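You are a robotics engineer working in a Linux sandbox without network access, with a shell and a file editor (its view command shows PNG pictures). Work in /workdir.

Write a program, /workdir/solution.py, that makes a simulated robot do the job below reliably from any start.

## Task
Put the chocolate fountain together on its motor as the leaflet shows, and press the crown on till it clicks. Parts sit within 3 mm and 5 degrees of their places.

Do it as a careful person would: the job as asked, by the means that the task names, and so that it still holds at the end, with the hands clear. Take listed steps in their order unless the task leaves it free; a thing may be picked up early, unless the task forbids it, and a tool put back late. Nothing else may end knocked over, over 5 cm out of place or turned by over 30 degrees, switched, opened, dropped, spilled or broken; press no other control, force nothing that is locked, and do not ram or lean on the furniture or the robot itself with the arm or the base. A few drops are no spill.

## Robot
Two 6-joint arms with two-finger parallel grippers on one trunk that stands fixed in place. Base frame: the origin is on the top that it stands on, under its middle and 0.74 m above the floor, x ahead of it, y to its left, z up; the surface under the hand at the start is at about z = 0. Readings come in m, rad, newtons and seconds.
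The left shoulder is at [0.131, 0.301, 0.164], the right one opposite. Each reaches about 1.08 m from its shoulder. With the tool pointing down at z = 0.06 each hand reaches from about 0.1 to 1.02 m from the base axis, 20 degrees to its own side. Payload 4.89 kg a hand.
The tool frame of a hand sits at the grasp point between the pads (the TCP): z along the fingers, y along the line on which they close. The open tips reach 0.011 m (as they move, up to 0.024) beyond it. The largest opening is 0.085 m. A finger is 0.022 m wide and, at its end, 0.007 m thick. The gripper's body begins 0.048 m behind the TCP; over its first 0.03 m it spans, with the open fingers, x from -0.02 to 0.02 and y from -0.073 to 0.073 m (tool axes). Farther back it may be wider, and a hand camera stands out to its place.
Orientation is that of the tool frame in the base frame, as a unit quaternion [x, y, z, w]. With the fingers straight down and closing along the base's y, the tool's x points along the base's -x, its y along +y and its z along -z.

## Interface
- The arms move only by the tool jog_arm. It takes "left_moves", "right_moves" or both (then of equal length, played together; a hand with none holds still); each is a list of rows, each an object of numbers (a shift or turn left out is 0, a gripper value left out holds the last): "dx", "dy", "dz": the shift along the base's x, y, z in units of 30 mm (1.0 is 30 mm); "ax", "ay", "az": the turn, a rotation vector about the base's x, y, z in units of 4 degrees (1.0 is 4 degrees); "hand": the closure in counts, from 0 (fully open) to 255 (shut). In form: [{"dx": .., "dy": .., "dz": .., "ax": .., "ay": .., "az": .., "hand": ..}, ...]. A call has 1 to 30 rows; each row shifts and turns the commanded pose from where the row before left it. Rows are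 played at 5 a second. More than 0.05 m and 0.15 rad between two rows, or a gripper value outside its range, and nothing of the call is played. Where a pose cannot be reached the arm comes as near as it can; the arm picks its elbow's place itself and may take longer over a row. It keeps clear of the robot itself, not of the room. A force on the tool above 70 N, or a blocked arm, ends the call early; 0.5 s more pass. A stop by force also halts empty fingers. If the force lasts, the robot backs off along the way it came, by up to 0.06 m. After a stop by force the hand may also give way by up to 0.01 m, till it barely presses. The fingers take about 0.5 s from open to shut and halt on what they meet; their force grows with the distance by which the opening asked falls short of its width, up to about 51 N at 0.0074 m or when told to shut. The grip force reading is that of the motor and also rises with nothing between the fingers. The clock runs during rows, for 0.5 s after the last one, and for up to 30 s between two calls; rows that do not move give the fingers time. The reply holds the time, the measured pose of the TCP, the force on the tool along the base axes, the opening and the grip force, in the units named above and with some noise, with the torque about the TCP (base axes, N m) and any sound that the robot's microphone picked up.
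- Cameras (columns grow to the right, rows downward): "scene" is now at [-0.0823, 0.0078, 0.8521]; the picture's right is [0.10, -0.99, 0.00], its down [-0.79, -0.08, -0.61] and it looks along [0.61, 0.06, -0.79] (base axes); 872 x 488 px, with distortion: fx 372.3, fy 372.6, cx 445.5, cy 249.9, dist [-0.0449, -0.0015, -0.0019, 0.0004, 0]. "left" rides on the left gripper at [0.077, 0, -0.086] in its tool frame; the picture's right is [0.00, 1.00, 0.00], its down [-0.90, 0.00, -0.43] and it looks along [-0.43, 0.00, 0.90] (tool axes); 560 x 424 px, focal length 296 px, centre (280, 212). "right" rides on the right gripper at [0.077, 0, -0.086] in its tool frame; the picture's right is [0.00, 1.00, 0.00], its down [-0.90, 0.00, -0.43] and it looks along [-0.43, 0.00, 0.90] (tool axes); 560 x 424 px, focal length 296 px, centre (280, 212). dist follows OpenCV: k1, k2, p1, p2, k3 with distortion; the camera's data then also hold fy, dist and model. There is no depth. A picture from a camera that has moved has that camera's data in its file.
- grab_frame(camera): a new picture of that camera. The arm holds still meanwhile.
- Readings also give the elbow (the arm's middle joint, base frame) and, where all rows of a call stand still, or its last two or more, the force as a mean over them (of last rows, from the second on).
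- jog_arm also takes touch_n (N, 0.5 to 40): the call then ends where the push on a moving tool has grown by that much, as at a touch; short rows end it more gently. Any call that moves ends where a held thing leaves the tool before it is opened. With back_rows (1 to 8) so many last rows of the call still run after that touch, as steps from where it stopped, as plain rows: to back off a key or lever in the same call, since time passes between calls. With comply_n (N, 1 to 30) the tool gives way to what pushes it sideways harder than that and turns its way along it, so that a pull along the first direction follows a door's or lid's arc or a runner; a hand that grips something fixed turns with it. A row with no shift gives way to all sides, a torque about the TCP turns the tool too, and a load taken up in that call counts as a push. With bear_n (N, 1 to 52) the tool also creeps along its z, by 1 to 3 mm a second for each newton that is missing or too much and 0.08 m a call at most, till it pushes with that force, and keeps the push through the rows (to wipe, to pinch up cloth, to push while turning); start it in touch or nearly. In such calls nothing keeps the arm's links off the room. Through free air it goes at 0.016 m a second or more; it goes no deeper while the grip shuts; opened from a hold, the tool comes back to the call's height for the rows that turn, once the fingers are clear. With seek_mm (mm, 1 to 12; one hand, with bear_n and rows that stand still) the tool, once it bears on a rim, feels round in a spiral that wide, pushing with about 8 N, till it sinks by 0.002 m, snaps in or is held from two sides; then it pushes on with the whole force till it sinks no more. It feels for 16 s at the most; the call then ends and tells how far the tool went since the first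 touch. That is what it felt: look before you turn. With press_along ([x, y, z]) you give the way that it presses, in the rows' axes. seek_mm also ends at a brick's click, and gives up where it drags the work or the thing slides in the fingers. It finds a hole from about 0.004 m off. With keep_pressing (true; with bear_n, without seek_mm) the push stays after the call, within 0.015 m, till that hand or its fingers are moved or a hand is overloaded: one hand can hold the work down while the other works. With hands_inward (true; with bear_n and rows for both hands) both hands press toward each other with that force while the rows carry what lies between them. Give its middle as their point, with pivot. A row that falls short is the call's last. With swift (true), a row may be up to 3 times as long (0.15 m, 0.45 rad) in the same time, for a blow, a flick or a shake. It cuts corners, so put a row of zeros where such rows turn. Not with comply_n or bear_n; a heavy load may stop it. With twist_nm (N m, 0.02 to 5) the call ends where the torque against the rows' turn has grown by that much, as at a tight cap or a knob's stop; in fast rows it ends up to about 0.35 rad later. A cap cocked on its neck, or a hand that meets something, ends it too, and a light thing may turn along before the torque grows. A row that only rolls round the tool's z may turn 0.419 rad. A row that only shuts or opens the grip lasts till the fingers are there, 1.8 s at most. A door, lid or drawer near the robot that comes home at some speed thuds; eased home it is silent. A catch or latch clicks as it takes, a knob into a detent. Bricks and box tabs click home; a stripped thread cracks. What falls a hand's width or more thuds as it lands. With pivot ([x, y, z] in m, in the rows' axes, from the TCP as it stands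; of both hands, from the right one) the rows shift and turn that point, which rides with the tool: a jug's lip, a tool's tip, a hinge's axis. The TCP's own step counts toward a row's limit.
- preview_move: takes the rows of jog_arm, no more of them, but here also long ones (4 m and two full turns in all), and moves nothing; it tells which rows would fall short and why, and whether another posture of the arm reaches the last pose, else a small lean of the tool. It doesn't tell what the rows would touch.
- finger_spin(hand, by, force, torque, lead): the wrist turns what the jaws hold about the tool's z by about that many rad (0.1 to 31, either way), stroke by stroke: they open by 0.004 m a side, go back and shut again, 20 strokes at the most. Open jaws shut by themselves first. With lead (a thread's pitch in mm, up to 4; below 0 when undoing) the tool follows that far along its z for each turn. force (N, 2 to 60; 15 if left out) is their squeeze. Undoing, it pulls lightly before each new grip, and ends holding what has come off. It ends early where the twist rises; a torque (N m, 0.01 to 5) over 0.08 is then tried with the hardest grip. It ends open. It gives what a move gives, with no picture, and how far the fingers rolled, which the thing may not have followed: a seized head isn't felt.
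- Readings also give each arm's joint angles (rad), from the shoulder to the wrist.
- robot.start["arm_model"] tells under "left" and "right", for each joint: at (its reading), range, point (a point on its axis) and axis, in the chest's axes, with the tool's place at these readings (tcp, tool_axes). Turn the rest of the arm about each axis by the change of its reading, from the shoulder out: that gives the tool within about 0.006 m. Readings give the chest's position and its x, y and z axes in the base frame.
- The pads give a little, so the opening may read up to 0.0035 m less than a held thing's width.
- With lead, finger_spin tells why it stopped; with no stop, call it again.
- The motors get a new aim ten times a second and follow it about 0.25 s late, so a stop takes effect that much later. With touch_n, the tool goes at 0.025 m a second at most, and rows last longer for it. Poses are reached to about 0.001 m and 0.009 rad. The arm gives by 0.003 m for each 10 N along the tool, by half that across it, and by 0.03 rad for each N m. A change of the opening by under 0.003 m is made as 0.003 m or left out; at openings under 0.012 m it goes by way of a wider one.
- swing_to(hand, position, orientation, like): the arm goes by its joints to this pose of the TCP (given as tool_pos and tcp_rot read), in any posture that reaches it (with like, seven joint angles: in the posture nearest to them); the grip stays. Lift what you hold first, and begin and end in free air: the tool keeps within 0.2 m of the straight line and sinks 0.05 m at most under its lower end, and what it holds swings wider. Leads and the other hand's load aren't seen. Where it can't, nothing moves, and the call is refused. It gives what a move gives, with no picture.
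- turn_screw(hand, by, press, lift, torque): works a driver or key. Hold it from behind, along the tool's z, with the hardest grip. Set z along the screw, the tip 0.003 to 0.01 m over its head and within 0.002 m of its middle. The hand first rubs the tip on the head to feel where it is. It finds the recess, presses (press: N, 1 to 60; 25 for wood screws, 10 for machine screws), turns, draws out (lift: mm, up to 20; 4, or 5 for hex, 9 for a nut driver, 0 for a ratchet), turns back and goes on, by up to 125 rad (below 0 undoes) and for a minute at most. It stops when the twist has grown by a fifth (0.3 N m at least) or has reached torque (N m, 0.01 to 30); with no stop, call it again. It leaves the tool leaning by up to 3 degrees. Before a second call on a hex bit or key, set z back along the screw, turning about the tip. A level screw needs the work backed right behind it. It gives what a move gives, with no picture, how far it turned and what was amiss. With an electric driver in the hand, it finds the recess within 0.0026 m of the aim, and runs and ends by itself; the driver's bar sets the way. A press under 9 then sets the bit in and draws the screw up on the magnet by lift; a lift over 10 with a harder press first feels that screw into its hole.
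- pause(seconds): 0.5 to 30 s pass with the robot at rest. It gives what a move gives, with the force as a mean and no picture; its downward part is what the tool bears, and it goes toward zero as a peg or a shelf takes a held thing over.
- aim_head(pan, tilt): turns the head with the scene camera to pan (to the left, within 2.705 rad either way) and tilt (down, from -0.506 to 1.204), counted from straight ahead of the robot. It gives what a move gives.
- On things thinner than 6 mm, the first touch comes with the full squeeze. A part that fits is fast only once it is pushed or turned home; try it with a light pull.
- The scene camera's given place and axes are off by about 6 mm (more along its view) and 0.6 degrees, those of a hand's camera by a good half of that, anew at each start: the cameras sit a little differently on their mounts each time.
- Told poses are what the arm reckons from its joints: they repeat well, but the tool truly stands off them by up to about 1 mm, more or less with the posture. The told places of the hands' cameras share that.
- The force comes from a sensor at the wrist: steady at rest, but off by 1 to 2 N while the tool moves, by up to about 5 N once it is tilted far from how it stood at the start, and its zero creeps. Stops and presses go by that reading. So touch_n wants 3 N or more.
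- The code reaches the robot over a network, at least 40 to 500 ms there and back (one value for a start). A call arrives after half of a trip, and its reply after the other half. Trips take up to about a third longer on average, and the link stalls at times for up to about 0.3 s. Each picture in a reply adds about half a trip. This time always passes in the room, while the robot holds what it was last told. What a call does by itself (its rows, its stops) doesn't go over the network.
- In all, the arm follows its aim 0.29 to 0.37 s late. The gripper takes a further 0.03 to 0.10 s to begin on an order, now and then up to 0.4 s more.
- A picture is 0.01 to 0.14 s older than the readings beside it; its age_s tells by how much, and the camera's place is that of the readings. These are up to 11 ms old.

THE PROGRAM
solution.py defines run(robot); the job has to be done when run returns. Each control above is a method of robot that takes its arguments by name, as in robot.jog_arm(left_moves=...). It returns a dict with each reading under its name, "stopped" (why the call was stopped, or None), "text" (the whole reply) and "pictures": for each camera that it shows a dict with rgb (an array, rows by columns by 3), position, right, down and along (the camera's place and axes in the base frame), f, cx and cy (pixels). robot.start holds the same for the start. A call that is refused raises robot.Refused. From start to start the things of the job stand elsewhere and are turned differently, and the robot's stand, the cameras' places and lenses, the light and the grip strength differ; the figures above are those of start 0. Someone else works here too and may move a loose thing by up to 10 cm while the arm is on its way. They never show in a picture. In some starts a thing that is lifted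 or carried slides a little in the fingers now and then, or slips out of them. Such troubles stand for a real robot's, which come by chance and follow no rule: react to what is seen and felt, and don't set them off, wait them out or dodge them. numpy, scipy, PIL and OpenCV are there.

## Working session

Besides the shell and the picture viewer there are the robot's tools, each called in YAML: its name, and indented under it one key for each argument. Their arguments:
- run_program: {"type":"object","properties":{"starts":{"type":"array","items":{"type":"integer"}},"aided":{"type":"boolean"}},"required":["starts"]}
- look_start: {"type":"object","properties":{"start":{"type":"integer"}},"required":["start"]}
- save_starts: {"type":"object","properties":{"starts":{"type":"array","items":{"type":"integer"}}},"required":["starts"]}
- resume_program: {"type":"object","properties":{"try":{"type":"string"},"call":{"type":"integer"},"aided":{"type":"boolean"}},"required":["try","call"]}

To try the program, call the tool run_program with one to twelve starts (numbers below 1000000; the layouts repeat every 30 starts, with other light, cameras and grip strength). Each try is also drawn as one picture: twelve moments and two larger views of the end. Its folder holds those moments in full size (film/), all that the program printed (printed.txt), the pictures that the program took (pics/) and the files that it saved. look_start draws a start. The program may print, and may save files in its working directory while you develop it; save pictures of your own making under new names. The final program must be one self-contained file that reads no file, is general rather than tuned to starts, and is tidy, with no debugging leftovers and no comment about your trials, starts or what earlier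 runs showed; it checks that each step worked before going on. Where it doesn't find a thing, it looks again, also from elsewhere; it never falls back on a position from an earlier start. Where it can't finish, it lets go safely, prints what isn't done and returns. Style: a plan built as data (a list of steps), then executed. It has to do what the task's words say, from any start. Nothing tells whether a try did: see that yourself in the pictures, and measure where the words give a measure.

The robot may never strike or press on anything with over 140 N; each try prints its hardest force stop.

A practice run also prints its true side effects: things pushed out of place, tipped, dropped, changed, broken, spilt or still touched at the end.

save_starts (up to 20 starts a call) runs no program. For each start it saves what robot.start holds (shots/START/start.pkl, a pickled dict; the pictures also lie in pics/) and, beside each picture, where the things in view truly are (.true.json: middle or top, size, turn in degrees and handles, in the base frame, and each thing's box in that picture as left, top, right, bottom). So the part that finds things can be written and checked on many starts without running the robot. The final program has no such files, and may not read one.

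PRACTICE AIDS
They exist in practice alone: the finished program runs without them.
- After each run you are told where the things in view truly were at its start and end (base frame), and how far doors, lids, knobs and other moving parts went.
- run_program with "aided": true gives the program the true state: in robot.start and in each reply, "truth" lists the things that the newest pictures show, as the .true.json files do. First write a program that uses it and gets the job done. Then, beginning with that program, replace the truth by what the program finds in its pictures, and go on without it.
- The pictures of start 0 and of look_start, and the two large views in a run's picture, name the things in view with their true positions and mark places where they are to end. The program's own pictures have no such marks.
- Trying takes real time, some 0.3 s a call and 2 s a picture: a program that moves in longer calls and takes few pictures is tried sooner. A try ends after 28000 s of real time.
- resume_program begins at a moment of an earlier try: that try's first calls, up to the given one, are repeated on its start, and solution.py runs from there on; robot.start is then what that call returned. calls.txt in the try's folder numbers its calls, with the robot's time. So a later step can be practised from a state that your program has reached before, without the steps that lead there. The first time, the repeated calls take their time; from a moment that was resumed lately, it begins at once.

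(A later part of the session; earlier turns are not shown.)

```bash
cd /workdir; ls; ls src dev; wc -l src/*.py; cat src/1_shapes.py src/2_arms.py
```

```text
dev
pics
runs
shots
solution.py
src
start0
tab.py
dev:
base.py
build.py
cal0.pkl
feas.py
fit0.py
fit1.py
g.py
g2.py
job_aided.py
kin.py
lay.py
ld.py
lf.py
prof.py
show.py
stats.py
sum.py
t1.py
t10.py
t2.py
t3.py
t4.py
t5.py
t6.py
t7.py
t8.py
t9.py
trace.py
v10.py
vc.py

src:
1_shapes.py
2_arms.py
3_sight.py
4_cell.py
5_handling.py
6_job.py
  246 src/1_shapes.py
  328 src/2_arms.py
  175 src/3_sight.py
  210 src/4_cell.py
  122 src/5_handling.py
  349 src/6_job.py
 1430 total
"""Put a chocolate fountain together on its motor and press the crown on.

The parts are solids of revolution. They are found and followed by fitting their outlines to the
edges in the pictures, and every move is checked against a model of the arms and the things around.
Lengths are in metres and angles in radians unless a name or a comment says otherwise.
"""
from contextlib import suppress
from copy import copy
from dataclasses import dataclass
from functools import cached_property

import cv2
import numpy as np
from scipy.spatial.transform import Rotation

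MM = 0.001
DEG = np.pi / 180
SIDES = ("left", "right")
UP = np.array([0.0, 0.0, 1.0])
BOARD = 0.008


class Trouble(Exception):
    """Something did not work as planned."""


# ---------------------------------------------------------------------------------------------
# The things

OUTLINES = {  # (radius, height) in mm: outward along the foot, up the outside, down the inside
    "motor": [(0, 0), (68, 0), (60, 53), (57, 56), (57, 60), (53, 64), (49, 64), (45.5, 60), (45.5, 56),
              (4, 56), (4, 67), (0, 68)],
    "basin": [(4.8, 0), (44.5, 0), (44.5, 8), (84, 37), (84, 40), (81, 40), (42, 14), (26.5, 14),
              (26.5, 36), (24, 36), (22, 34), (22, 14), (4.8, 14)],
    "tower": [(11, 0), (21.5, 0), (21.5, 54), (19, 54), (19, 84), (16.5, 84), (16.5, 113), (14, 113),
              (14, 148.5), (13, 150), (11, 150)],
    "auger": [(0, 0), (6.4, 0), (6.4, 5), (4.6, 6), (4.6, 150), (6.4, 151), (6.4, 170), (0, 170)],
    "large tier": [(59, 0), (62, 0), (47, 12), (24, 21), (24, 36), (19.5, 36), (19.5, 18)],
    "medium tier": [(48, 0), (51, 0), (39, 12), (21.5, 21), (21.5, 36), (17, 36), (17, 18)],
    "small tier": [(38, 0), (41, 0), (31.5, 12), (19, 21), (19, 36), (14.5, 36), (14.5, 18)],
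    "crown": [(16.5, 0), (18.5, 0), (19, 16), (24, 28), (21, 28), (15, 16), (11, 16), (11, 12), (14.5, 12),
              (14.5, 2)],
    "stand": [(0, 0), (36, 0), (36, 36), (12.3, 36), (10.7, 34), (10.7, 4), (0, 4)],
}


def unit(v):
    return v / (np.linalg.norm(v, axis=-1, keepdims=True) + 1e-12)


def dot(a, b):
    return np.sum(a * b, axis=-1)


def turn(vector):
    """The rotation matrices of an array of rotation vectors."""
    vector = np.asarray(vector, float)
    return Rotation.from_rotvec(vector.reshape(-1, 3)).as_matrix().reshape(vector.shape + (3,))


def turn_between(a, b):
    """The shortest rotation that takes the direction a to the direction b."""
    normal = np.cross(a, b)
    return turn(unit(normal) * np.arctan2(np.linalg.norm(normal), a @ b))


def around(radius, height, angle):
    return np.stack(np.broadcast_arrays(radius * np.cos(angle), radius * np.sin(angle), height), -1)


def polygon_gap(points, corners):
    """Distance of points in a plane from a convex, counter-clockwise polygon; below 0 inside it."""
    sides = np.roll(corners, -1, 0) - corners
    x, y = (points[..., i, None] - corners[:, i] for i in (0, 1))
    along = np.clip((x * sides[:, 0] + y * sides[:, 1]) / dot(sides, sides), 0, 1)
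    gap = np.sqrt(((x - along * sides[:, 0]) ** 2 + (y - along * sides[:, 1]) ** 2).min(-1))
    return np.where((sides[:, 0] * y - sides[:, 1] * x > 0).all(-1), -gap, gap)


def behind_balls(points, eye, centres, radii, skip=0.0):
    """Which points are hidden from the eye by one of the balls that lie farther off than skip."""
    rays = unit(points - eye)
    along = rays @ (centres - eye).T
    aside = dot(centres - eye, centres - eye) - along ** 2
    return ((aside < radii ** 2) & (along > 0) & (along < dot(points - eye, rays)[:, None] - skip)).any(1)


def behind_block(points, eye, normals, offsets):
    """Which points are hidden from the eye by the convex block where normals . x <= offsets."""
    outside, rate = points @ normals.T - offsets, unit(eye - points) @ normals.T + 1e-9
    reach = -outside / rate
    enter, leave = np.where(rate < 0, reach, 0).max(1), np.where(rate > 0, reach, 9).min(1)
    return leave > enter.clip(MM)


class Thing:
    """Something with a known shape and a believed place: the middle of its foot, and its axes."""

    def __init__(self, name):
        self.name, self.foot, self.axes = name, None, np.eye(3)
        self.first_foot = self.last_place = None

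    @property
    def axis(self):
        return self.axes[:, 2]

    def point(self, height):
        return self.foot + height * self.axis

    def local(self, points):
        return (points - self.foot) @ self.axes

    def at(self, foot, axes):
        """The same thing, imagined at another place."""
        twin = copy(self)
        twin.foot, twin.axes = foot, axes
        return twin

    def edges(self, eye, spacing):
        """Points on the edges that the eye would see, and their tangents."""
        points, tangents = self.local_edges(self.local(eye), spacing)
        points = self.foot + points @ self.axes.T
        seen = ~self.hides(points, eye)
        return points[seen], tangents[seen] @ self.axes.T


class Part(Thing):
    """A solid of revolution."""

    def __init__(self, name):
        super().__init__(name)
        self.outline = np.array(OUTLINES[name]) * MM
        self.height = self.outline[:, 1].max()
        self.radius = self.outline[:, 0].max()
        self.sides = np.roll(self.outline, -1, 0) - self.outline
        self.normals = unit(self.sides[:, ::-1] * [1, -1])
        section = np.vstack([self.outline, self.outline * [-1, 1]])
        self.hull = section[cv2.convexHull(np.float32(section / MM), returnPoints=False)[:, 0]]

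    def gap(self, points):
        local = self.local(points)
        return polygon_gap(np.stack([np.hypot(local[..., 0], local[..., 1]), local[..., 2]], -1), self.hull)

    def skin(self, foot, axes):
        """Points all over the outside, were the part at this place."""
        rings = []
        for a, b in zip(self.hull, np.roll(self.hull, -1, 0)):
            for radius, height in np.linspace(a, b, int(np.linalg.norm(b - a) / 0.03) + 1, endpoint=False):
                if radius >= 0:
                    rings.append(around(radius, height, np.linspace(0, 2 * np.pi, int(radius / 0.004) + 4)))
        return foot + np.vstack(rings) @ axes.T

    def span(self):
        """The heights of the part's lowest and highest points."""
        heights = self.foot[2] + self.hull @ (np.hypot(*self.axis[:2]), self.axis[2])
        return heights.min(), heights.max()

    def local_edges(self, eye, spacing):
        counts = np.ceil(2 * np.pi * self.outline[:, 0] / spacing).astype(int)
        angles = 2 * np.pi * np.concatenate([np.arange(count) / max(count, 1) for count in counts])
        points = [around(*np.repeat(self.outline, counts, 0).T, angles)]
        tangents = [around(1, 0, angles + np.pi / 2)]
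        for (radius, height), side, (outward, upward) in zip(self.outline, self.sides, self.normals):
            count = int(np.linalg.norm(side) / spacing)
            if count and radius and outward > 0.1:
                cosine = (radius - upward * (eye[2] - height) / outward) / (np.hypot(*eye[:2]) + 1e-9)
                if abs(cosine) < 1:
                    share = (np.arange(count) + 0.5) / count
                    for angle in np.arctan2(eye[1], eye[0]) + np.arccos(cosine) * np.array([1, -1]):
                        points.append(around(radius + share * side[0], height + share * side[1], angle))
                        tangents.append(np.tile(around(*unit(side), angle), (count, 1)))
        return np.vstack(points), np.vstack(tangents)

    def hides(self, points, eye):
        """Which points the part hides from the eye: each ray is cut with each cone of the outline."""
        start, ray = self.local(points)[:, None], (unit(eye - points) @ self.axes)[:, None]
        outward, upward = self.normals.T
        level = dot(self.normals, self.outline) - upward * start[..., 2]
        a = outward ** 2 * dot(ray[..., :2], ray[..., :2]) - (upward * ray[..., 2]) ** 2 + 1e-15
        b = outward ** 2 * dot(start[..., :2], ray[..., :2]) + level * upward * ray[..., 2]
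        c = outward ** 2 * dot(start[..., :2], start[..., :2]) - level ** 2
        reach = (np.array([1, -1])[:, None, None] * np.sqrt((b * b - a * c).clip(0)) - b) / a
        x, y, z = (start[..., i] + reach * ray[..., i] for i in range(3))
        radial, axial = np.hypot(x, y) - self.outline[:, 0], z - self.outline[:, 1]
        share = (radial * self.sides[:, 0] + axial * self.sides[:, 1]) / dot(self.sides, self.sides)
        on_cone = (np.abs(radial * outward + axial * upward) < 1e-6) & (share >= 0) & (share <= 1)
        return (on_cone & (reach > 0.7 * MM)).any((0, 2))


class Auger(Part):
    """A shaft with a round flight wound about it."""

    def __init__(self, name):
        super().__init__(name)
        self.radius = 9 * MM
        self.hull = np.array([(9, 0), (9, 170), (-9, 170), (-9, 0)]) * MM

    @staticmethod
    def flight(spacing):
        turns = np.arange(0, 8, spacing / 0.048)
        return (around(7 * MM, (10 + 16.2 * turns) * MM, 2 * np.pi * turns),
                unit(around(7, 16.2 / (2 * np.pi), 2 * np.pi * (turns + 0.25))))

    def local_edges(self, eye, spacing):
        points, tangents = super().local_edges(eye, spacing)
        middle, along = self.flight(spacing)
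        aside = 2.3 * MM * unit(np.cross(along, eye - middle))
        return np.vstack([points, middle + aside, middle - aside]), np.vstack([tangents, along, along])

    def hides(self, points, eye):
        flight = behind_balls(self.local(points), self.local(eye), self.flight(2 * MM)[0], 2.1 * MM, 2.5 * MM)
        return flight | super().hides(points, eye)


class Leaflet(Thing):
    """The standing leaflet, a leaning sheet whose printed face looks along its x."""

    height, radius = 0.265, 0.24
    PRISMS = [(np.array([(0.0965, 0), (-0.058, 0.265), (0.094, 0)]), 0.21),  # the sheet: section, half length
              (np.array([(0.094, 0), (-0.045, 0.24), (-0.09, 0)]), 0.128)]  # the props behind it

    def gap(self, points):
        local, gaps = self.local(points), []
        for section, half in self.PRISMS:
            across, beyond = polygon_gap(local[..., ::2], section), np.abs(local[..., 1]) - half
            gaps.append(np.where((across > 0) & (beyond > 0), np.hypot(across, beyond), np.maximum(across, beyond)))
        return np.min(gaps, 0)

    def local_edges(self, eye, spacing):
        half = np.array([0, 0.21, 0])
        front, top, back = np.array([(0.0965, 0, 0), (-0.058, 0, 0.265), (-0.0965, 0, 0)])
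        lines = [(middle - half, middle + half) for middle in (front, top, back)]
        lines += [(front + end, far + end) for far in (top, back) for end in (half, -half)]
        points = [np.linspace(a, b, int(np.linalg.norm(b - a) / spacing) + 2)[1:-1] for a, b in lines]
        return np.vstack(points), np.repeat([unit(b - a) for a, b in lines], [len(p) for p in points], 0)

    def hides(self, points, eye):
        hidden = np.zeros(len(points), bool)
        for section, half in self.PRISMS:
            normals = unit((np.roll(section, -1, 0) - section)[:, ::-1] * [1, -1])
            hidden |= behind_block(self.local(points), self.local(eye),
                                   np.vstack([np.insert(normals, 1, 0, 1), [(0, 1, 0), (0, -1, 0)]]),
                                   np.append(dot(normals, section), [half, half]))
        return hidden


# ---------------------------------------------------------------------------------------------
# The arms. A pose is (x, y, z, heading, lean, pitch): with the last three at 0 the fingers point
# down and the hand's camera looks ahead; a pitch above 0 brings the camera over the fingers.

DOWN = np.diag([-1.0, 1.0, -1.0])
OPEN = 0.0853
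PAD = 0.008  # how far behind the finger tips a part is gripped
CAMERA = np.array([0.077, 0.0, -0.086])
HEADINGS = np.arange(-180, 180, 10) * DEG
SHOULDER = np.array([0.06, -0.42, 0.164])  # of the right arm; the left one is its mirror image
INNER_BALLS, LINK_BALLS, OUTER_BALLS = slice(32), slice(3, 48), slice(46, None)
HAND_BALLS, FINGER_BALLS = slice(48, None), slice(48, 56)


def pose_axes(pose):
    return turn(pose[..., 3, None] * UP) @ turn(pose[..., [4, 5, 5]] * [1, 1, 0]) @ DOWN


def make_pose(position, axes):
    spin = (axes @ DOWN).reshape(-1, 3, 3)
    heading = np.arctan2(spin[:, 1, 0] - spin[:, 0, 1], spin[:, 0, 0] + spin[:, 1, 1])
    swing = Rotation.from_matrix(turn(-heading[:, None] * UP) @ spin).as_rotvec()[:, :2]
    angles = np.column_stack([heading, swing]).reshape(axes.shape[:-1])
    return np.concatenate(np.broadcast_arrays(position, angles), -1)


def pitched(headings, pitch):
    """Tool axes for each of the headings."""
    return turn(np.asarray(headings)[..., None] * UP) @ turn([0, pitch, 0]) @ DOWN


def shifted(pose, shift):
    return np.concatenate([pose[..., :3] + shift, pose[..., 3:]], -1)


def backed_off(pose, distance):
    return shifted(pose, -distance * pose_axes(pose)[..., 2])


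def finger_tip(width):
    """How far the finger tips reach beyond the TCP at this opening."""
    return np.sqrt(0.0571 ** 2 - (width / 2 - 0.0049) ** 2) - 0.0325


def hand_balls(width):
    """Balls (x, y, z, radius) that cover the gripper and its camera, in the tool frame."""
    y, tip = width / 2, finger_tip(width)
    half = np.array([(0.006, y + 0.004, tip - 0.005, 0.006), (-0.006, y + 0.004, tip - 0.005, 0.006),
                     (0, y + 0.006, tip - 0.022, 0.013), (0, y + 0.012, tip - 0.042, 0.016),
                     (0, y / 2 + 0.03, -0.055, 0.022), (0, 0.022, -0.075, 0.028)])
    body = [(0, 0, -0.11, 0.04), (0.082, 0, -0.097, 0.021), (0.058, 0, -0.115, 0.018), (-0.04, 0, -0.1, 0.023)]
    return np.vstack([np.stack([half, half * [1, -1, 1, 1]], 1).reshape(-1, 4), body])


def arm_model(side, position, axes):
    """The joint angles for a tool pose, and balls (centres, radii) that cover the arm's links."""
    mirror = np.array([1, -1 if side == "left" else 1, 1])
    x, z = axes[..., 0] * mirror, axes[..., 2] * mirror
    hand = position * mirror - 0.242 * z - SHOULDER
    pan = np.arctan2(hand[..., 1], hand[..., 0]) - np.arcsin(0.134 / np.hypot(hand[..., 0], hand[..., 1]).clip(0.134))
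    ahead = around(1, 0, pan)
    inward = np.cross(UP, ahead)
    link = unit(np.cross(z, inward))
    wrist = hand - 0.1 * link - 0.134 * inward
    bend = np.arccos(np.clip((dot(wrist, wrist) - 0.425 ** 2 - 0.392 ** 2) / (2 * 0.425 * 0.392), -1, 1))
    lift = np.arctan2(dot(wrist, ahead), wrist[..., 2]) - np.arctan2(0.392 * np.sin(bend), 0.425 + 0.392 * np.cos(bend))
    elbow = 0.425 * (ahead * np.sin(lift)[..., None] + UP * np.cos(lift)[..., None])
    joints = np.stack([pan, lift, bend, lift + bend + np.pi / 2 - np.arctan2(dot(link, ahead), link[..., 2]),
                       np.arccos(np.clip(dot(z, inward), -1, 1)),
                       np.arctan2(-dot(x, np.cross(z, link)), -dot(x, link))], -1)
    links = [(0 * ahead - 0.14 * UP, 0 * ahead - 0.04 * UP, 0.08, 3), (0 * ahead, 0.148 * inward, 0.064, 5),
             (0.138 * inward, elbow + 0.138 * inward, 0.057, 12),
             (elbow + 0.15 * inward, elbow + 0.02 * inward, 0.064, 4), (elbow, wrist, 0.048, 11),
             (wrist - 0.01 * inward, wrist + 0.15 * inward, 0.048, 5),
             (hand - 0.1 * link, hand + 0.015 * link, 0.048, 4), (hand - 0.02 * z, hand + 0.1 * z, 0.044, 4)]
    centres = np.concatenate([np.linspace(a, b, count, axis=-2) for a, b, _, count in links], -2)
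    return joints, (centres + SHOULDER) * mirror, np.repeat([l[2] for l in links], [l[3] for l in links])


def ball_gap(centres, radii, other_centres, other_radii):
    squares = (dot(centres, centres)[..., None] + dot(other_centres, other_centres)[..., None, :]
               - 2 * centres @ np.swapaxes(other_centres, -1, -2))
    return (np.sqrt(squares.clip(0)) - radii[:, None] - other_radii).min((-1, -2))


def path_between(start, end, step, angle=0.12):
    """Closely spaced poses along a straight piece, with both its ends."""
    count = max(np.linalg.norm((end - start)[:3]) / step, np.linalg.norm((end - start)[3:]) / angle, 1)
    return np.linspace(start, end, int(np.ceil(count - 1e-6)) + 1)


def way_lengths(way):
    """How far each corner lies along a way, with turns counted as short shifts."""
    return np.append(0, np.cumsum(np.linalg.norm(np.diff(way, axis=0) * [1, 1, 1, 0.1, 0.1, 0.1], axis=1)))


@dataclass
class Hold:
    """How a part lies in a hand: its foot and axes in the tool frame, and the opening that it takes."""
    foot: np.ndarray
    axes: np.ndarray
    width: float

    def poses(self, foot, axes):
        """The poses, from all round the part's axis, that go with this place of the part."""
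        tool = axes @ turn(HEADINGS[:, None] * UP) @ self.axes.T
        return make_pose(foot - tool @ self.foot, tool)

    def nearest(self, foot, axis, pose):
        """The pose that goes with this foot and axis of the part and is turned least from the given one."""
        tool = pose_axes(pose)
        tool = turn_between(tool @ self.axes[:, 2], axis) @ tool
        return make_pose(foot - tool @ self.foot, tool)


class Arm:
    """One arm: its readings, what it holds, and moves that keep clear of everything known."""

    def __init__(self, cell, side):
        self.cell, self.side, self.outward = cell, side, 1 if side == "left" else -1
        self.load = self.hold = None

    def reading(self, name):
        return np.array(self.cell.state[f"{self.side}_{name}"])

    @property
    def other(self):
        return self.cell.arms[1 - SIDES.index(self.side)]

    @property
    def position(self):
        return self.reading("tool_pos")

    @property
    def axes(self):
        return Rotation.from_quat(self.reading("tcp_rot")).as_matrix()

    @property
    def pose(self):
        return make_pose(self.position, self.axes)

    @property
    def width(self):
        return float(self.reading("gripper_width"))

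    def attach(self, part, width):
        """From now on the part rides with the hand, placed as it is believed to be now."""
        self.load, self.hold = part, Hold((part.foot - self.position) @ self.axes, self.axes.T @ part.axes, width)

    def carry_load(self):
        if self.load:
            self.load.foot, self.load.axes = self.position + self.axes @ self.hold.foot, self.axes @ self.hold.axes

    def balls(self, poses, width=None, cargo=None):
        """Joint angles, and the balls of the links, the hand and its cargo of points, at these poses."""
        axes = pose_axes(poses)
        joints, centres, radii = arm_model(self.side, poses[..., :3], axes)
        hand = hand_balls(self.width if width is None else width)
        if cargo is not None:
            hand = np.vstack([hand, np.column_stack([cargo, np.full(len(cargo), 0.004)])])
        hand_centres = poses[..., None, :3] + hand[:, :3] @ np.swapaxes(axes, -1, -2)
        return joints, np.concatenate([centres, hand_centres], -2), np.concatenate([radii, hand[:, 3]])

    def cargo(self):
        return self.load.skin(self.hold.foot, self.hold.axes) if self.load else None

    def shoulder_room(self, pan):
        """The room that the leaflet leaves the shoulder's flat cap on its way to these angles."""
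        if self.cell.leaflet.foot is None:
            return 0.02 - np.abs(pan - self.reading("joint angles")[0])
        pans = np.linspace(-1.6, 1.6, 129)
        rim = around(0.052, 0.19, np.arange(8) * np.pi / 4)[:, [0, 2, 1]] @ np.swapaxes(turn(pans[:, None] * UP), 1, 2)
        gaps = self.cell.leaflet.gap((SHOULDER + rim) * [1, -self.outward, 1]).min(-1) - 0.03
        now = np.abs(pans - self.reading("joint angles")[0]).argmin()
        worst = np.concatenate([np.minimum.accumulate(gaps[now::-1])[:0:-1], np.minimum.accumulate(gaps[now:])])
        return np.interp(pan, pans, np.where(worst < gaps[now], worst, gaps))

    def room(self, poses, width=None, cargo=None, touching=(), alone=False):
        """The room to spare at each pose, below 0 if too tight or out of reach; fingers may be touching things."""
        joints, centres, radii = self.balls(poses, width, cargo)
        pan, _, bend, _, flex, roll = np.moveaxis(joints, -1, 0)
        heights = centres[..., 2] - radii
        floor = np.clip(min([thing.span()[0] for thing in touching], default=BOARD), 0, BOARD)
        spare = [0.1 * (bend - 0.3), 0.1 * (2.7 - bend), 0.1 * (1.25 - np.abs(flex - np.pi / 2)),
                 0.2 * (2.95 - np.abs(roll)), 0.2 * (1.6 - np.abs(pan)), self.shoulder_room(pan),
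                 heights[..., LINK_BALLS].min(-1) - 0.025, 4 * (heights[..., HAND_BALLS].min(-1) - floor),
                 np.hypot(centres[..., 0] + 0.05, centres[..., 1]).min(-1) - 0.17,
                 ball_gap(centres[..., OUTER_BALLS, :], radii[OUTER_BALLS],
                          centres[..., INNER_BALLS, :], radii[INNER_BALLS]) - 0.02]
        for thing in self.cell.things():
            if thing is not self.load:
                near = np.linalg.norm(centres - thing.foot, axis=-1) < np.hypot(thing.radius, thing.height) + 0.12
                gaps = np.full(near.shape, 0.2)
                gaps[near] = thing.gap(centres[near])
                gaps -= radii
                spare.append(4 * np.delete(gaps, FINGER_BALLS, -1).min(-1) if thing in touching else gaps.min(-1) - 0.008)
        if not alone:
            spare.append(ball_gap(centres, radii, *self.other.balls(self.other.pose, cargo=self.other.cargo())[1:]) - 0.04)
        return np.min(spare, 0)

    def route(self, goal):
        """Corner poses of a short and roomy way to the goal, or None; awkward ones are bred by trial."""
        start, cargo = self.pose, self.cargo()
        ends = [goal + [0, 0, 0, 2 * np.pi * turns, 0, 0] for turns in (0, -1, 1)]
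        goal = min(ends, key=lambda end: np.abs(np.diff(self.balls(np.linspace(start, end, 40))[0][:, 5])).sum())
        ends = np.array([start, goal])
        at_ends = self.room(ends, cargo=cargo)
        if at_ends[1] < -0.008:
            return None

        def judge(way):
            lengths = way_lengths(way)
            marks = np.linspace(0, lengths[-1], int(lengths[-1] / 0.018) + 2)
            path = np.column_stack([np.interp(marks, lengths, values) for values in way.T])
            possible = (at_ends - 0.002 + 0.1 * np.linalg.norm(path[:, None, :3] - ends[:, :3], axis=-1)).min(1)
            room, jump = self.room(path, cargo=cargo), np.abs(np.diff(self.balls(path)[0], axis=0)).max() > 0.6
            lack = (possible.clip(None, 0.014) - room).clip(0)
            free = not jump and np.all(room >= possible.clip(None, -0.003))
            return lengths[-1] + 40 * lack.max() + 60 * lack.mean() + 2 * jump + (not free), lack.max(), free, way

        ways = [ends] + [np.array([start, shifted(start, UP * max(height - start[2], 0)),
                                   shifted(goal, UP * max(height - goal[2], 0)), goal])
                         for height in min(start[2], goal[2]) + np.arange(0, 0.4, 0.04)]
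        random, judged = np.random.default_rng(0), [judge(ways[0])]
        for generation in range(40):
            _, lack, free, way = judged[0]
            if free and lack < 0.0002 * generation + 1e-6 and generation != 1:
                break
            judged = sorted(judged + [judge(way) for way in ways], key=lambda verdict: verdict[0])[:5]
            parents = [verdict[3] for verdict in judged if len(verdict[3]) == 4] + [np.linspace(start, goal, 4)]
            ways = [parents[number % len(parents)].copy() for number in range(30)]
            for way in ways:
                way[1:3] += random.normal(size=(2, 6)) * [0.1, 0.1, 0.08, 0.4, 0, 0] * random.choice([0.15, 0.5, 1.2], (2, 1))
        return judged[0][3] if judged[0][2] else None

    def jog(self, rows, **options):
        """Play rows; tells whether they ended early. A hard stop or a lost load is trouble."""
        stopped = self.cell.note(self.cell.robot.jog_arm(**{f"{self.side}_moves": rows}, **options))["stopped"]
        if self.dropped():
            raise Trouble(f"the {self.load.name} slipped out of the fingers")
        if stopped and "as was asked" not in stopped and "held thing" not in stopped:
            raise Trouble(f"the {self.side} arm was stopped: {stopped}")
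        return stopped

    def dropped(self):
        return self.load is not None and self.width < self.hold.width - 0.006

    def follow(self, corners, step, **options):
        """Go along straight pieces, with a still row at each corner; tells why it stopped early, if it did."""
        path = np.vstack([path_between(start, end, step) for start, end in zip(corners, corners[1:])])
        axes = pose_axes(path)
        shifts = np.diff(path[:, :3], axis=0) / 0.03
        turns = Rotation.from_matrix(axes[1:] @ np.swapaxes(axes[:-1], 1, 2)).as_rotvec() / (4 * DEG)
        rows = [dict(zip(("dx", "dy", "dz", "ax", "ay", "az"), row)) for row in np.hstack([shifts, turns]).tolist()]
        for first in range(0, len(rows), 30):
            if stopped := self.jog(rows[first:first + 30], **options):
                return stopped
        return ""

    def slide(self, goal, step=0.015, **options):
        """Go straight to a pose near by; tells whether a touch ended the move."""
        for _ in range(3):
            start, goal = self.pose, goal.copy()
            goal[3] += 2 * np.pi * np.round((start[3] - goal[3]) / (2 * np.pi))
            stopped = self.follow([start, goal], step, **options)
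            if "held thing" not in stopped:
                return bool(stopped)
        raise Trouble(f"the {self.side} arm was stopped: {stopped}")

    def try_travel(self, goal):
        """Go to a pose by a free way; tells whether there was one."""
        for _ in range(3):
            way = self.route(goal)
            if way is None:
                break
            self.follow(way, 0.03 if self.load else 0.045)
            if np.linalg.norm(self.position - goal[:3]) < 0.01:
                return True
        return False

    def travel(self, goal):
        if not self.try_travel(goal):
            raise Trouble(f"the {self.side} arm has no free way")

    def open_to(self, width):
        self.jog([{"hand": float(np.clip((OPEN - width) / 0.0003353, 0, 255))}, {}])

    def let_go(self):
        """Open the fingers and back away from what they held."""
        self.load = None
        self.open_to(self.hold.width + 0.02)
        self.retreat(-0.07 * self.axes[:, 2])

    def retreat(self, shift):
        """Go as much of a straight way as the room allows."""
        path = path_between(self.pose, shifted(self.pose, shift), 0.01)
        close = [part for part in self.cell.parts.values() if part.foot is not None and part.gap(self.position) < 0.03]
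        room = self.room(path, touching=close)
        self.slide(path[np.sum(np.minimum.accumulate(room) > min(room[0], 0) - 0.008) - 1], 0.01)

    def look_at(self, target, distance, heading, pitch=0):
        """A picture of a point from about this distance and direction, or None if the arm can't get there."""
        axes = np.concatenate([pitched(HEADINGS, angle * DEG) for angle in (0, -20, 25, 50, 80)])
        poses = make_pose(target - axes @ (CAMERA + distance * np.array([-0.237, 0, 0.972])), axes)
        room = self.room(poses, alone=True)
        merit = 40 * room.clip(None, 0.012) + 0.2 * np.cos(poses[:, 3] - heading) - 0.15 * np.abs(poses[:, 5] - pitch)
        for best in np.argsort(-merit)[:4]:
            if room[best] > 0:
                self.other.make_way([poses[best]])
                if self.try_travel(poses[best]):
                    return self.cell.view(self.side)
        return None

    def make_way(self, poses):
        """Stand well clear of these poses of the other arm and out of the head camera's sight."""
        _, centres, radii = self.other.balls(np.array([self.other.pose, *poses]))
        centres, radii = centres[:, ::2].reshape(-1, 3), np.tile(radii[::2], len(centres))
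        spots = np.array([self.pose] + [(x, self.outward * y, z, 0, 0, 0) for x in (0.3, 0.42, 0.55, 0.7)
                                        for y in (0.25, 0.35, 0.45, 0.55, 0.68) for z in (0.33, 0.45, 0.58)])
        apart = ball_gap(*self.balls(spots)[1:], centres, radii)
        merit = 8 * self.room(spots).clip(None, 0.02) + apart.clip(None, 0.16) + 0.1 * np.abs(spots[:, 1])
        merit[0] += 0.015
        for best in np.argsort(-merit)[:8]:
            if best == 0 or self.try_travel(spots[best]):
                return
        raise Trouble(f"the {self.side} arm cannot make way")
```

```bash
cd /workdir; cat src/3_sight.py src/4_cell.py
```

```text
# ---------------------------------------------------------------------------------------------
# Sight

CAMERAS = ("left", "right", "scene")
DIRECTIONS = 8
REACHES = (4, 3, 2, 1.4, 1, 0.8)  # how many pixels off an edge is looked for, from round to round
WOBBLE = [0.4 * MM] * 3 + [0.001] * 3  # how far a camera may be off anew in each picture


class View:
    """A picture, with its camera and whatever of the robot stood in its way."""

    def __init__(self, cell, camera, picture):
        self.cell, self.camera = cell, camera
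        self.told_origin = np.array(picture["position"])
        self.told_axes = Rotation.from_matrix(np.stack([picture[k] for k in ("right", "down", "along")], 1)).as_matrix()
        self.focal = np.array([picture["f"], picture.get("fy", picture["f"])])
        self.centre = np.array([picture["cx"], picture["cy"]]) - 0.5
        self.distortion = picture.get("dist", np.zeros(5))
        self.wobble = np.zeros(6)
        image = cv2.GaussianBlur(np.sqrt(np.float32(picture["rgb"]) + 12), (0, 0), 0.6)
        self.size = np.array(image.shape[1::-1])
        self.slopes = [cv2.Sobel(image, cv2.CV_32F, 1 - i, i, scale=1 / 8) for i in (0, 1)]
        self.grain = 0.1 + 1.5 * np.percentile(np.linalg.norm(self.slopes[0], axis=2), 25)
        self.hand, self.balls = None, []
        for arm in cell.arms:
            _, centres, radii = arm.balls(arm.pose)
            if arm.side == camera:
                self.hand = arm.position, arm.axes, arm.width
                centres, radii = centres[INNER_BALLS], radii[INNER_BALLS]
            self.balls.append((centres, radii))

    def place(self):
        """The camera's origin and axes, corrected for its mount and for this picture's own error."""
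        error = self.cell.mounts[self.camera] + self.wobble
        return self.told_origin + self.told_axes @ error[:3], self.told_axes @ turn(error[3:])

    def project(self, points):
        origin, axes = self.place()
        local = (points - origin) @ axes
        flat = (local[..., :2] / local[..., 2:].clip(0.01)).clip(-1.6, 1.6)
        if self.hand is None:
            (k1, k2, p1, p2, k3), x, y = self.distortion, flat[..., 0], flat[..., 1]
            square = x * x + y * y
            scale = 1 + square * (k1 + square * (k2 + square * k3)) + 2 * (p1 * y + p2 * x)
            flat = np.stack([x * scale + p2 * square, y * scale + p1 * square], -1)
        return self.centre + self.focal * flat

    def rates(self, points):
        """How fast the points move in the picture as they shift along x, y and z."""
        return (self.project(points + 0.1 * MM * np.eye(3)[:, None]) - self.project(points)) / (0.1 * MM)

    def shows(self, points, others=()):
        """Which points lie in the picture, with neither the robot nor one of the others before them."""
        eye, pixels = self.place()[0], self.project(points)
        seen = ((pixels > 3) & (pixels < self.size - 4)).all(-1)
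        for centres, radii in self.balls:
            seen[seen] = ~behind_balls(points[seen], eye, centres, radii + 0.003)
        if self.hand is not None:
            position, axes, width = self.hand
            y, tip, local = width / 2, finger_tip(width), (points - position) @ axes
            local[:, 1] = np.abs(local[:, 1])
            for high, low in (((0.0125, y + 0.01, tip + 0.001), (-0.0125, y - 0.001, -0.06)),
                              ((0.021, y + 0.028, tip - 0.027), (-0.021, y - 0.001, -0.06)),
                              ((0.022, 0.075, -0.046), (-0.022, -0.01, -0.09))):
                seen &= ~behind_block(local, CAMERA, np.vstack([np.eye(3), -np.eye(3)]), np.append(high, np.negative(low)))
        for other in others:
            middle, reach = other.point(other.height / 2)[None], np.hypot(other.radius, other.height / 2)
            near = seen & behind_balls(points, eye, middle, reach, -reach)
            if near.any():
                seen[near] = ~other.hides(points[near], eye)
        return seen

    def outline(self, thing, others=(), spacing=3):
        """A thing's visible edge points, some pixels apart, and the edges' normals in the picture."""
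        eye = self.place()[0]
        distance = np.linalg.norm(thing.point(thing.height / 2) - eye)
        points, tangents = thing.edges(eye, spacing * distance / self.focal[0])
        seen = self.shows(points, [other for other in others if other.name != thing.name])
        points, tangents = points[seen], tangents[seen]
        along = self.project(points + 0.1 * MM * tangents) - self.project(points)
        return points, unit(along[:, ::-1] * [1, -1])

    def strength(self, slope_x, slope_y, normal):
        """How clearly, from 0 to 1, colour slopes make an edge with this normal."""
        across = np.linalg.norm(slope_x * normal[0] + slope_y * normal[1], axis=-1)
        along = np.linalg.norm(slope_x * normal[1] - slope_y * normal[0], axis=-1)
        clear = (across - 1.5 * along).clip(0)
        return clear / (clear + self.grain), across

    def nearest_edges(self, points, normals, reach):
        """How far, in pixels along its normal, the best edge near each point lies, and how clear it is."""
        steps = np.arange(-2 * reach - 1, 2 * reach + 1.1, 0.5)
        grid = np.float32(self.project(points)[:, None] + steps[:, None] * normals[:, None])
        slopes = (cv2.remap(slope, grid, None, cv2.INTER_CUBIC) for slope in self.slopes)
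        clear, across = self.strength(*slopes, normals.T[..., None, None])
        before, here, after = across[:, :-2], across[:, 1:-1], across[:, 2:]
        offsets = steps[1:-1] + (0.25 * (after - before) / (2 * here - before - after).clip(1e-6)).clip(-0.5, 0.5)
        merit = clear[:, 1:-1] * (here >= before) * (here > after) * np.exp(-0.5 * (offsets / reach) ** 2)
        best = np.arange(len(points)), merit.argmax(1)
        return offsets[best], merit[best]

    def match(self, thing, others):
        """How clearly each of a thing's edge points shows where it is believed to be."""
        points, normals = self.outline(thing, others)
        return self.nearest_edges(points, normals, 0.8)[1] if len(points) else np.zeros(0)

    @cached_property
    def edge_maps(self):
        """For each direction, how much clearer an edge is close to each pixel than round about."""
        maps = []
        for angle in np.arange(DIRECTIONS) * np.pi / DIRECTIONS:
            clear, across = self.strength(*self.slopes, np.float32([np.cos(angle), np.sin(angle)]))
            clear = cv2.GaussianBlur(clear, (0, 0), 0.8)
            maps.append(np.pad((clear - 0.6 * cv2.GaussianBlur(clear, (0, 0), 5))[1:-1, 1:-1], 1))
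        return np.array(maps)

    def sweep(self, thing, others, shifts, spacing=4):
        """The evidence for the thing at each of these small shifts, and the weight that it carries."""
        points, normals = self.outline(thing, others, spacing)
        if len(points) < 8:
            return np.zeros(len(shifts)), 0
        chosen = np.linspace(0, len(points) - 1, min(len(points), 120)).astype(int)
        direction = np.round(np.arctan2(normals[chosen, 1], normals[chosen, 0]) / np.pi * DIRECTIONS).astype(int)
        pixels, rates = self.project(points[chosen]), self.rates(points[chosen])
        column, row = (np.int32(shifts @ rates[..., i] + pixels[:, i] + 0.5).clip(0, self.size[i] - 1) for i in (0, 1))
        return self.edge_maps[direction % DIRECTIONS, row, column].mean(1), len(points)


def fit(cell, views, things, least, reaches=REACHES):
    """Shift and turn the things until their edges lie on those in the views; tells how well they do.

    The cell keeps one covariance for all things and camera mounts, so each picture also sharpens what
    is known of the cameras. If the match is not above the least one asked for, all is left as it was.
    """
    known, others = len(cell.doubt), cell.things()
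    places, mounts, wobbles = [(t.foot, t.axes) for t in others], dict(cell.mounts), [v.wobble for v in views]
    prior = np.diag(np.append(np.zeros(known), np.tile(WOBBLE, len(views)) ** -2.0))
    prior[:known, :known] = np.linalg.inv(cell.doubt)

    def apply(change):
        for thing, (foot, axes) in zip(others, places):
            own = change[cell.slot(thing.name)]
            thing.foot, thing.axes = foot + own[:3], turn(own[3:]) @ axes
        cell.mounts = {camera: mount + change[cell.slot(camera)] for camera, mount in mounts.items()}
        for view, wobble, own in zip(views, wobbles, change[known:].reshape(-1, 6)):
            view.wobble = wobble + own

    moved = np.zeros(len(prior))
    for reach in reaches:
        normal, pull = prior.copy(), -prior @ moved
        for number, view in enumerate(views):
            eye, axes = view.place()
            for thing in things:
                points, normals = view.outline(thing, others)
                if len(points) < 8:
                    continue
                offsets, merit = view.nearest_edges(points, normals, reach)
                weights = (merit / (0.3 + 0.2 * reach)) ** 2 * min(1, 40 / len(points))
                rate = dot(view.rates(points), normals).T
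                camera = -np.hstack([rate @ axes, np.cross(points - eye, rate) @ axes])
                jacobian = np.hstack([rate, np.cross(points - thing.foot, rate), camera, camera])
                slots = np.concatenate([cell.slot(thing.name), cell.slot(view.camera), known + 6 * number + np.arange(6)])
                normal[np.ix_(slots, slots)] += jacobian.T @ (weights[:, None] * jacobian)
                pull[slots] += jacobian.T @ (weights * offsets)
        moved += np.linalg.solve(normal, pull)
        apply(moved)
    match = cell.match(things, views)[0]
    if match > least:
        cell.doubt = np.linalg.inv(normal)[:known, :known]
    else:
        apply(0 * moved)
    return match


# ---------------------------------------------------------------------------------------------
# What is known of the table, and how it is kept up to date

TABLE = np.array([(0.02, -0.66), (0.86, 0.66)])  # the corners of the area that is searched
SURE = 0.45  # the match above which a thing counts as found
STILL_THERE = 0.33  # the match above which it counts as seen where it was expected
STANDING = [0.01, 0.01, 0.2 * MM, 0.001, 0.001, 0.001]  # spreads of a place: x, y, z and the turns about them
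LYING = [0.01, 0.01, 0.5 * MM, 0.005, 0.005, 0.1]
ANYHOW = [0.004, 0.004, 0.003, 0.05, 0.05, 0.05]
SEATED = [0.7 * MM, 0.7 * MM, 0.3 * MM, 0.002, 0.002, 0.002]
NUDGED = [0.2 * MM, 0.2 * MM, 0.05 * MM, 0.0003, 0.0003, 0.0003]
HAND_MOUNT = [0.003, 0.003, 0.005] + [0.005] * 3
HEAD_MOUNT = [0.006, 0.006, 0.012] + [0.01] * 3
HELD = [1 * MM, 0.2 * MM, 0.5 * MM, 0.005, 0.02, 0.005]  # across the pads, between them, along the part
SLID = [4 * MM, 0.3 * MM, 4 * MM, 0.005, 0.08, 0.005]


def grid(reach, step, first=(1, 0, 0), second=(0, 1, 0)):
    """Shifts that fill a square, spanned by two directions."""
    a, b = np.meshgrid(*[np.arange(-round(reach / step), round(reach / step) + 1) * step] * 2, indexing="ij")
    return a.reshape(-1, 1) * first + b.reshape(-1, 1) * second


def lying(part, support, step=0.012):
    """The ways (axes, height of the foot, spreads) in which a part can lie on its side, its ends a step apart."""
    rests = []
    for start, end in zip(part.hull, np.roll(part.hull, -1, 0)):
        outward, upward = unit((end - start)[::-1] * [1, -1])
        if outward > 0.95 and end[1] - start[1] > part.height / 3 and part.height > part.radius:
            rests += [(turn(heading * UP) @ turn([0, np.arccos(-upward), 0]), support + start @ (outward, upward), LYING)
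                      for heading in np.arange(0, 2 * np.pi, step / max(part.height, 0.06))]
    return rests


class Cell:
    """The robot's state and the believed places of all things, with their uncertainty."""

    def __init__(self, robot):
        self.robot, self.state, self.sounds = robot, robot.start, []
        self.arms = [Arm(self, side) for side in SIDES]
        self.parts = {name: (Auger if name == "auger" else Part)(name) for name in OUTLINES}
        self.leaflet = Leaflet("leaflet")
        self.stack, self.finished = [self.parts["motor"]], False
        self.names = [*CAMERAS, "leaflet", *self.parts]
        self.mounts = {camera: np.zeros(6) for camera in CAMERAS}
        self.doubt = np.diag(np.concatenate([HAND_MOUNT, HAND_MOUNT, HEAD_MOUNT] + [STANDING] * (len(self.parts) + 1)) ** 2)

    def things(self):
        return [thing for thing in (self.leaflet, *self.parts.values()) if thing.foot is not None]

    def named(self, name):
        return self.parts.get(name, self.leaflet)

    def rough(self):
        """Whether too few things are known yet to tell how the cameras sit."""
        return len(self.things()) < 2

    def lose(self, thing):
        thing.last_place, thing.foot = (thing.foot, thing.axes), None
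        if thing in self.stack:
            del self.stack[max(self.stack.index(thing), 1):]

    def note(self, reply):
        if "left_tool_pos" in reply:
            self.state = reply
        if reply.get("heard"):
            self.sounds.append(str(reply["heard"]))
        for arm in self.arms:
            arm.carry_load()
        return reply

    def view(self, camera):
        return View(self, camera, self.note(self.robot.grab_frame(camera=camera))["pictures"][camera])

    def slot(self, name):
        return 6 * self.names.index(name) + np.arange(6)

    def unsettle(self, thing, spreads, axes=np.eye(3), pivot=None):
        """Start the doubt about a thing's place afresh: spreads along some axes, turning about a pivot."""
        slot, frame = self.slot(thing.name), np.kron(np.eye(2), axes)
        if pivot is not None:
            frame[:3, 3:] = np.cross(axes.T, thing.foot - pivot).T
        self.doubt[slot] = self.doubt[:, slot] = 0
        self.doubt[np.ix_(slot, slot)] = frame * np.square(spreads) @ frame.T
        if isinstance(thing, Auger):
            self.doubt[np.ix_(slot[3:], slot[3:])] += 0.1 * np.outer(thing.axis, thing.axis)

    def match(self, things, views):
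        """How well things show at their believed places, and by how many points."""
        merits = np.concatenate([view.match(thing, self.things()) for view in views for thing in things])
        return merits.sum() / (len(merits) + 10), len(merits)

    def evidence(self, things, views, shifts, slack=0):
        """The evidence of all views for things at each shift; on a grid they may disagree by some steps."""
        total, weight = np.zeros(len(shifts)), 60
        for view in views:
            for thing in things:
                scores, count = view.sweep(thing, self.things(), shifts)
                if slack:
                    side, spread = round(len(shifts) ** 0.5), 1 + 2 * slack * (3 if view.hand is None else 1)
                    scores = cv2.dilate(np.float32(scores).reshape(side, side), np.ones((spread, spread))).ravel()
                total, weight = total + count * scores, weight + count
        return total / weight

    def snap(self, thing, views, guesses, shifts):
        """Put the thing at the best of the guesses (foot, axes), each tried at all the shifts."""
        scores = np.array([self.evidence([thing.at(*guess)], views, shifts) for guess in guesses])
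        guess, shift = np.unravel_index((scores - 0.5 * np.linalg.norm(shifts, axis=1)).argmax(), scores.shape)
        thing.foot, thing.axes = guesses[guess][0] + shifts[shift], guesses[guess][1]

    def spun(self, thing):
        """Guesses for a thing at its place, turned about its own axis where that makes a difference."""
        spins = np.arange(12 if isinstance(thing, Auger) else 1) * np.pi / 6
        return [(thing.foot, thing.axes @ turn(spin * UP)) for spin in spins]

    def scan(self, thing, views, rests, area):
        """The most likely guesses (foot, axes, spreads) for a thing that rests somewhere in the area."""
        tile = 0.07 if len(rests) < 3 else 0.14
        shifts, found = grid(tile / 2 + 0.004, 0.003), []
        for x in np.arange(area[0, 0] + tile / 2, area[1, 0] + tile / 2, tile):
            for y in np.arange(area[0, 1] + tile / 2, area[1, 1] + tile / 2, tile):
                middles = shifts + (x, y, 0.03)
                free = np.all([other.gap(middles) > 0.004 for other in self.things()], 0)
                useful = [view for view in views if view.shows(middles[::37]).any()]
                best = []
                for axes, height, spreads in rests if useful else ():
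                    foot = np.array([x, y, height]) - thing.height / 2 * axes[:, 2] * [1, 1, 0]
                    scores = self.evidence([thing.at(foot, axes)], useful, shifts, self.rough()) * free
                    best.append((scores.max(), foot + shifts[scores.argmax()], axes, spreads))
                found += sorted(best, key=lambda guess: -guess[0])[:3]
        return [guess[1:] for guess in sorted(found, key=lambda guess: -guess[0])[:6]]

    def choose(self, thing, views, guesses, least):
        """Fit the thing from each guess and keep the best, if it is good enough; tells whether it was."""
        tried, reaches = [], (6, 5) * self.rough() + REACHES
        for thing.foot, thing.axes, spreads in guesses:
            self.snap(thing, views, self.spun(thing), grid(0.009 if spreads[0] > MM else 0, 1.5 * MM))
            self.unsettle(thing, spreads)
            tried.append((fit(self, views, [thing], 1, reaches) + 0.03 * (spreads is not ANYHOW), thing.foot, thing.axes, spreads))
        match, thing.foot, thing.axes, spreads = max(tried, key=lambda trial: trial[0], default=(0, None, None, None))
        if match > least:
            self.unsettle(thing, spreads)
            fit(self, views, [thing], 0, reaches)
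            thing.first_foot = thing.foot if thing.first_foot is None else thing.first_foot
        else:
            thing.foot = None
        return match > least

    def refit(self, views):
        """Fit the cameras and all things anew and together, so that no early mistake stays."""
        slots = np.arange(6 * len(CAMERAS))
        self.doubt[slots, slots] += np.square(HAND_MOUNT * 2 + HEAD_MOUNT)
        slots = np.array([self.slot(thing.name)[:2] for thing in self.things()])
        self.doubt[slots, slots] += 0.005 ** 2
        fit(self, views, self.things(), 0, (5, 4) + REACHES)

    def realign(self, things, views, reach):
        """Shift things that stand together to where they show clearly better; tells whether they do so anywhere."""
        feet, shifts = [thing.foot for thing in things], grid(0.012, MM)
        best, shift = 1.25 * self.evidence(things, views, grid(MM, MM)).max(), np.zeros(3)
        for middle in grid(reach, 0.024):
            for thing, foot in zip(things, feet):
                thing.foot = foot + middle
            scores = self.evidence(things, views, shifts)
            if scores.max() > best:
                best, shift = scores.max(), middle + shifts[scores.argmax()]
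        for thing, foot in zip(things, feet):
            thing.foot = foot + shift
        return shift.any()

    def confirm(self, things, views, drift=1.5 * MM, reach=0.024):
        """Bring the places of things that stand together up to date; if they aren't there, they are lost."""
        match, count = self.match(things, views)
        if count < 40:
            return
        if match < 0.55 and count > 150 and self.realign(things, views, reach):
            drift = 3 * MM
        slots = np.array([self.slot(thing.name) for thing in things])
        for common, spread in zip(slots.T, (drift, drift, drift / 5)):
            self.doubt[np.ix_(common, common)] += spread ** 2
        self.doubt[slots, slots] += np.square(NUDGED)
        if fit(self, views, things, STILL_THERE) <= STILL_THERE:
            for thing in things:
                self.lose(thing)
            raise Trouble(f"the {things[0].name} is not where it was")

    def confirm_load(self, arm, view):
        """See how the part lies in the fingers, where it may have slid or swung; tells whether it shows."""
        part, closing = arm.load, arm.axes[:, 1]
        pivot = arm.position + arm.axes[:, 2] * (finger_tip(arm.width) - PAD)
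        across = unit(np.cross(closing, part.axis))
        frame = np.column_stack([across, closing, np.cross(across, closing)])
        swings = [turn(angle * DEG * closing) for angle in range(-42, 43, 3)]
        guesses = [(pivot + swing @ (part.foot - pivot), swing @ part.axes) for swing in swings]
        tried = []
        for spreads, bonus in ((HELD, 0.04), (SLID, 0)):
            if spreads is SLID:
                self.snap(part, [view], guesses, grid(0.018, MM, frame[:, 0], frame[:, 2]))
                self.snap(part, [view], self.spun(part), np.zeros((1, 3)))
            self.unsettle(part, spreads, frame, pivot)
            tried.append((fit(self, [view], [part], 1) + bonus, part.foot, part.axes, spreads))
        _, part.foot, part.axes, spreads = max(tried, key=lambda trial: trial[0])
        self.unsettle(part, spreads, frame, pivot)
        seen = fit(self, [view], [part], STILL_THERE) > STILL_THERE
        if seen:
            arm.attach(part, arm.hold.width)
        arm.carry_load()
        return seen
```

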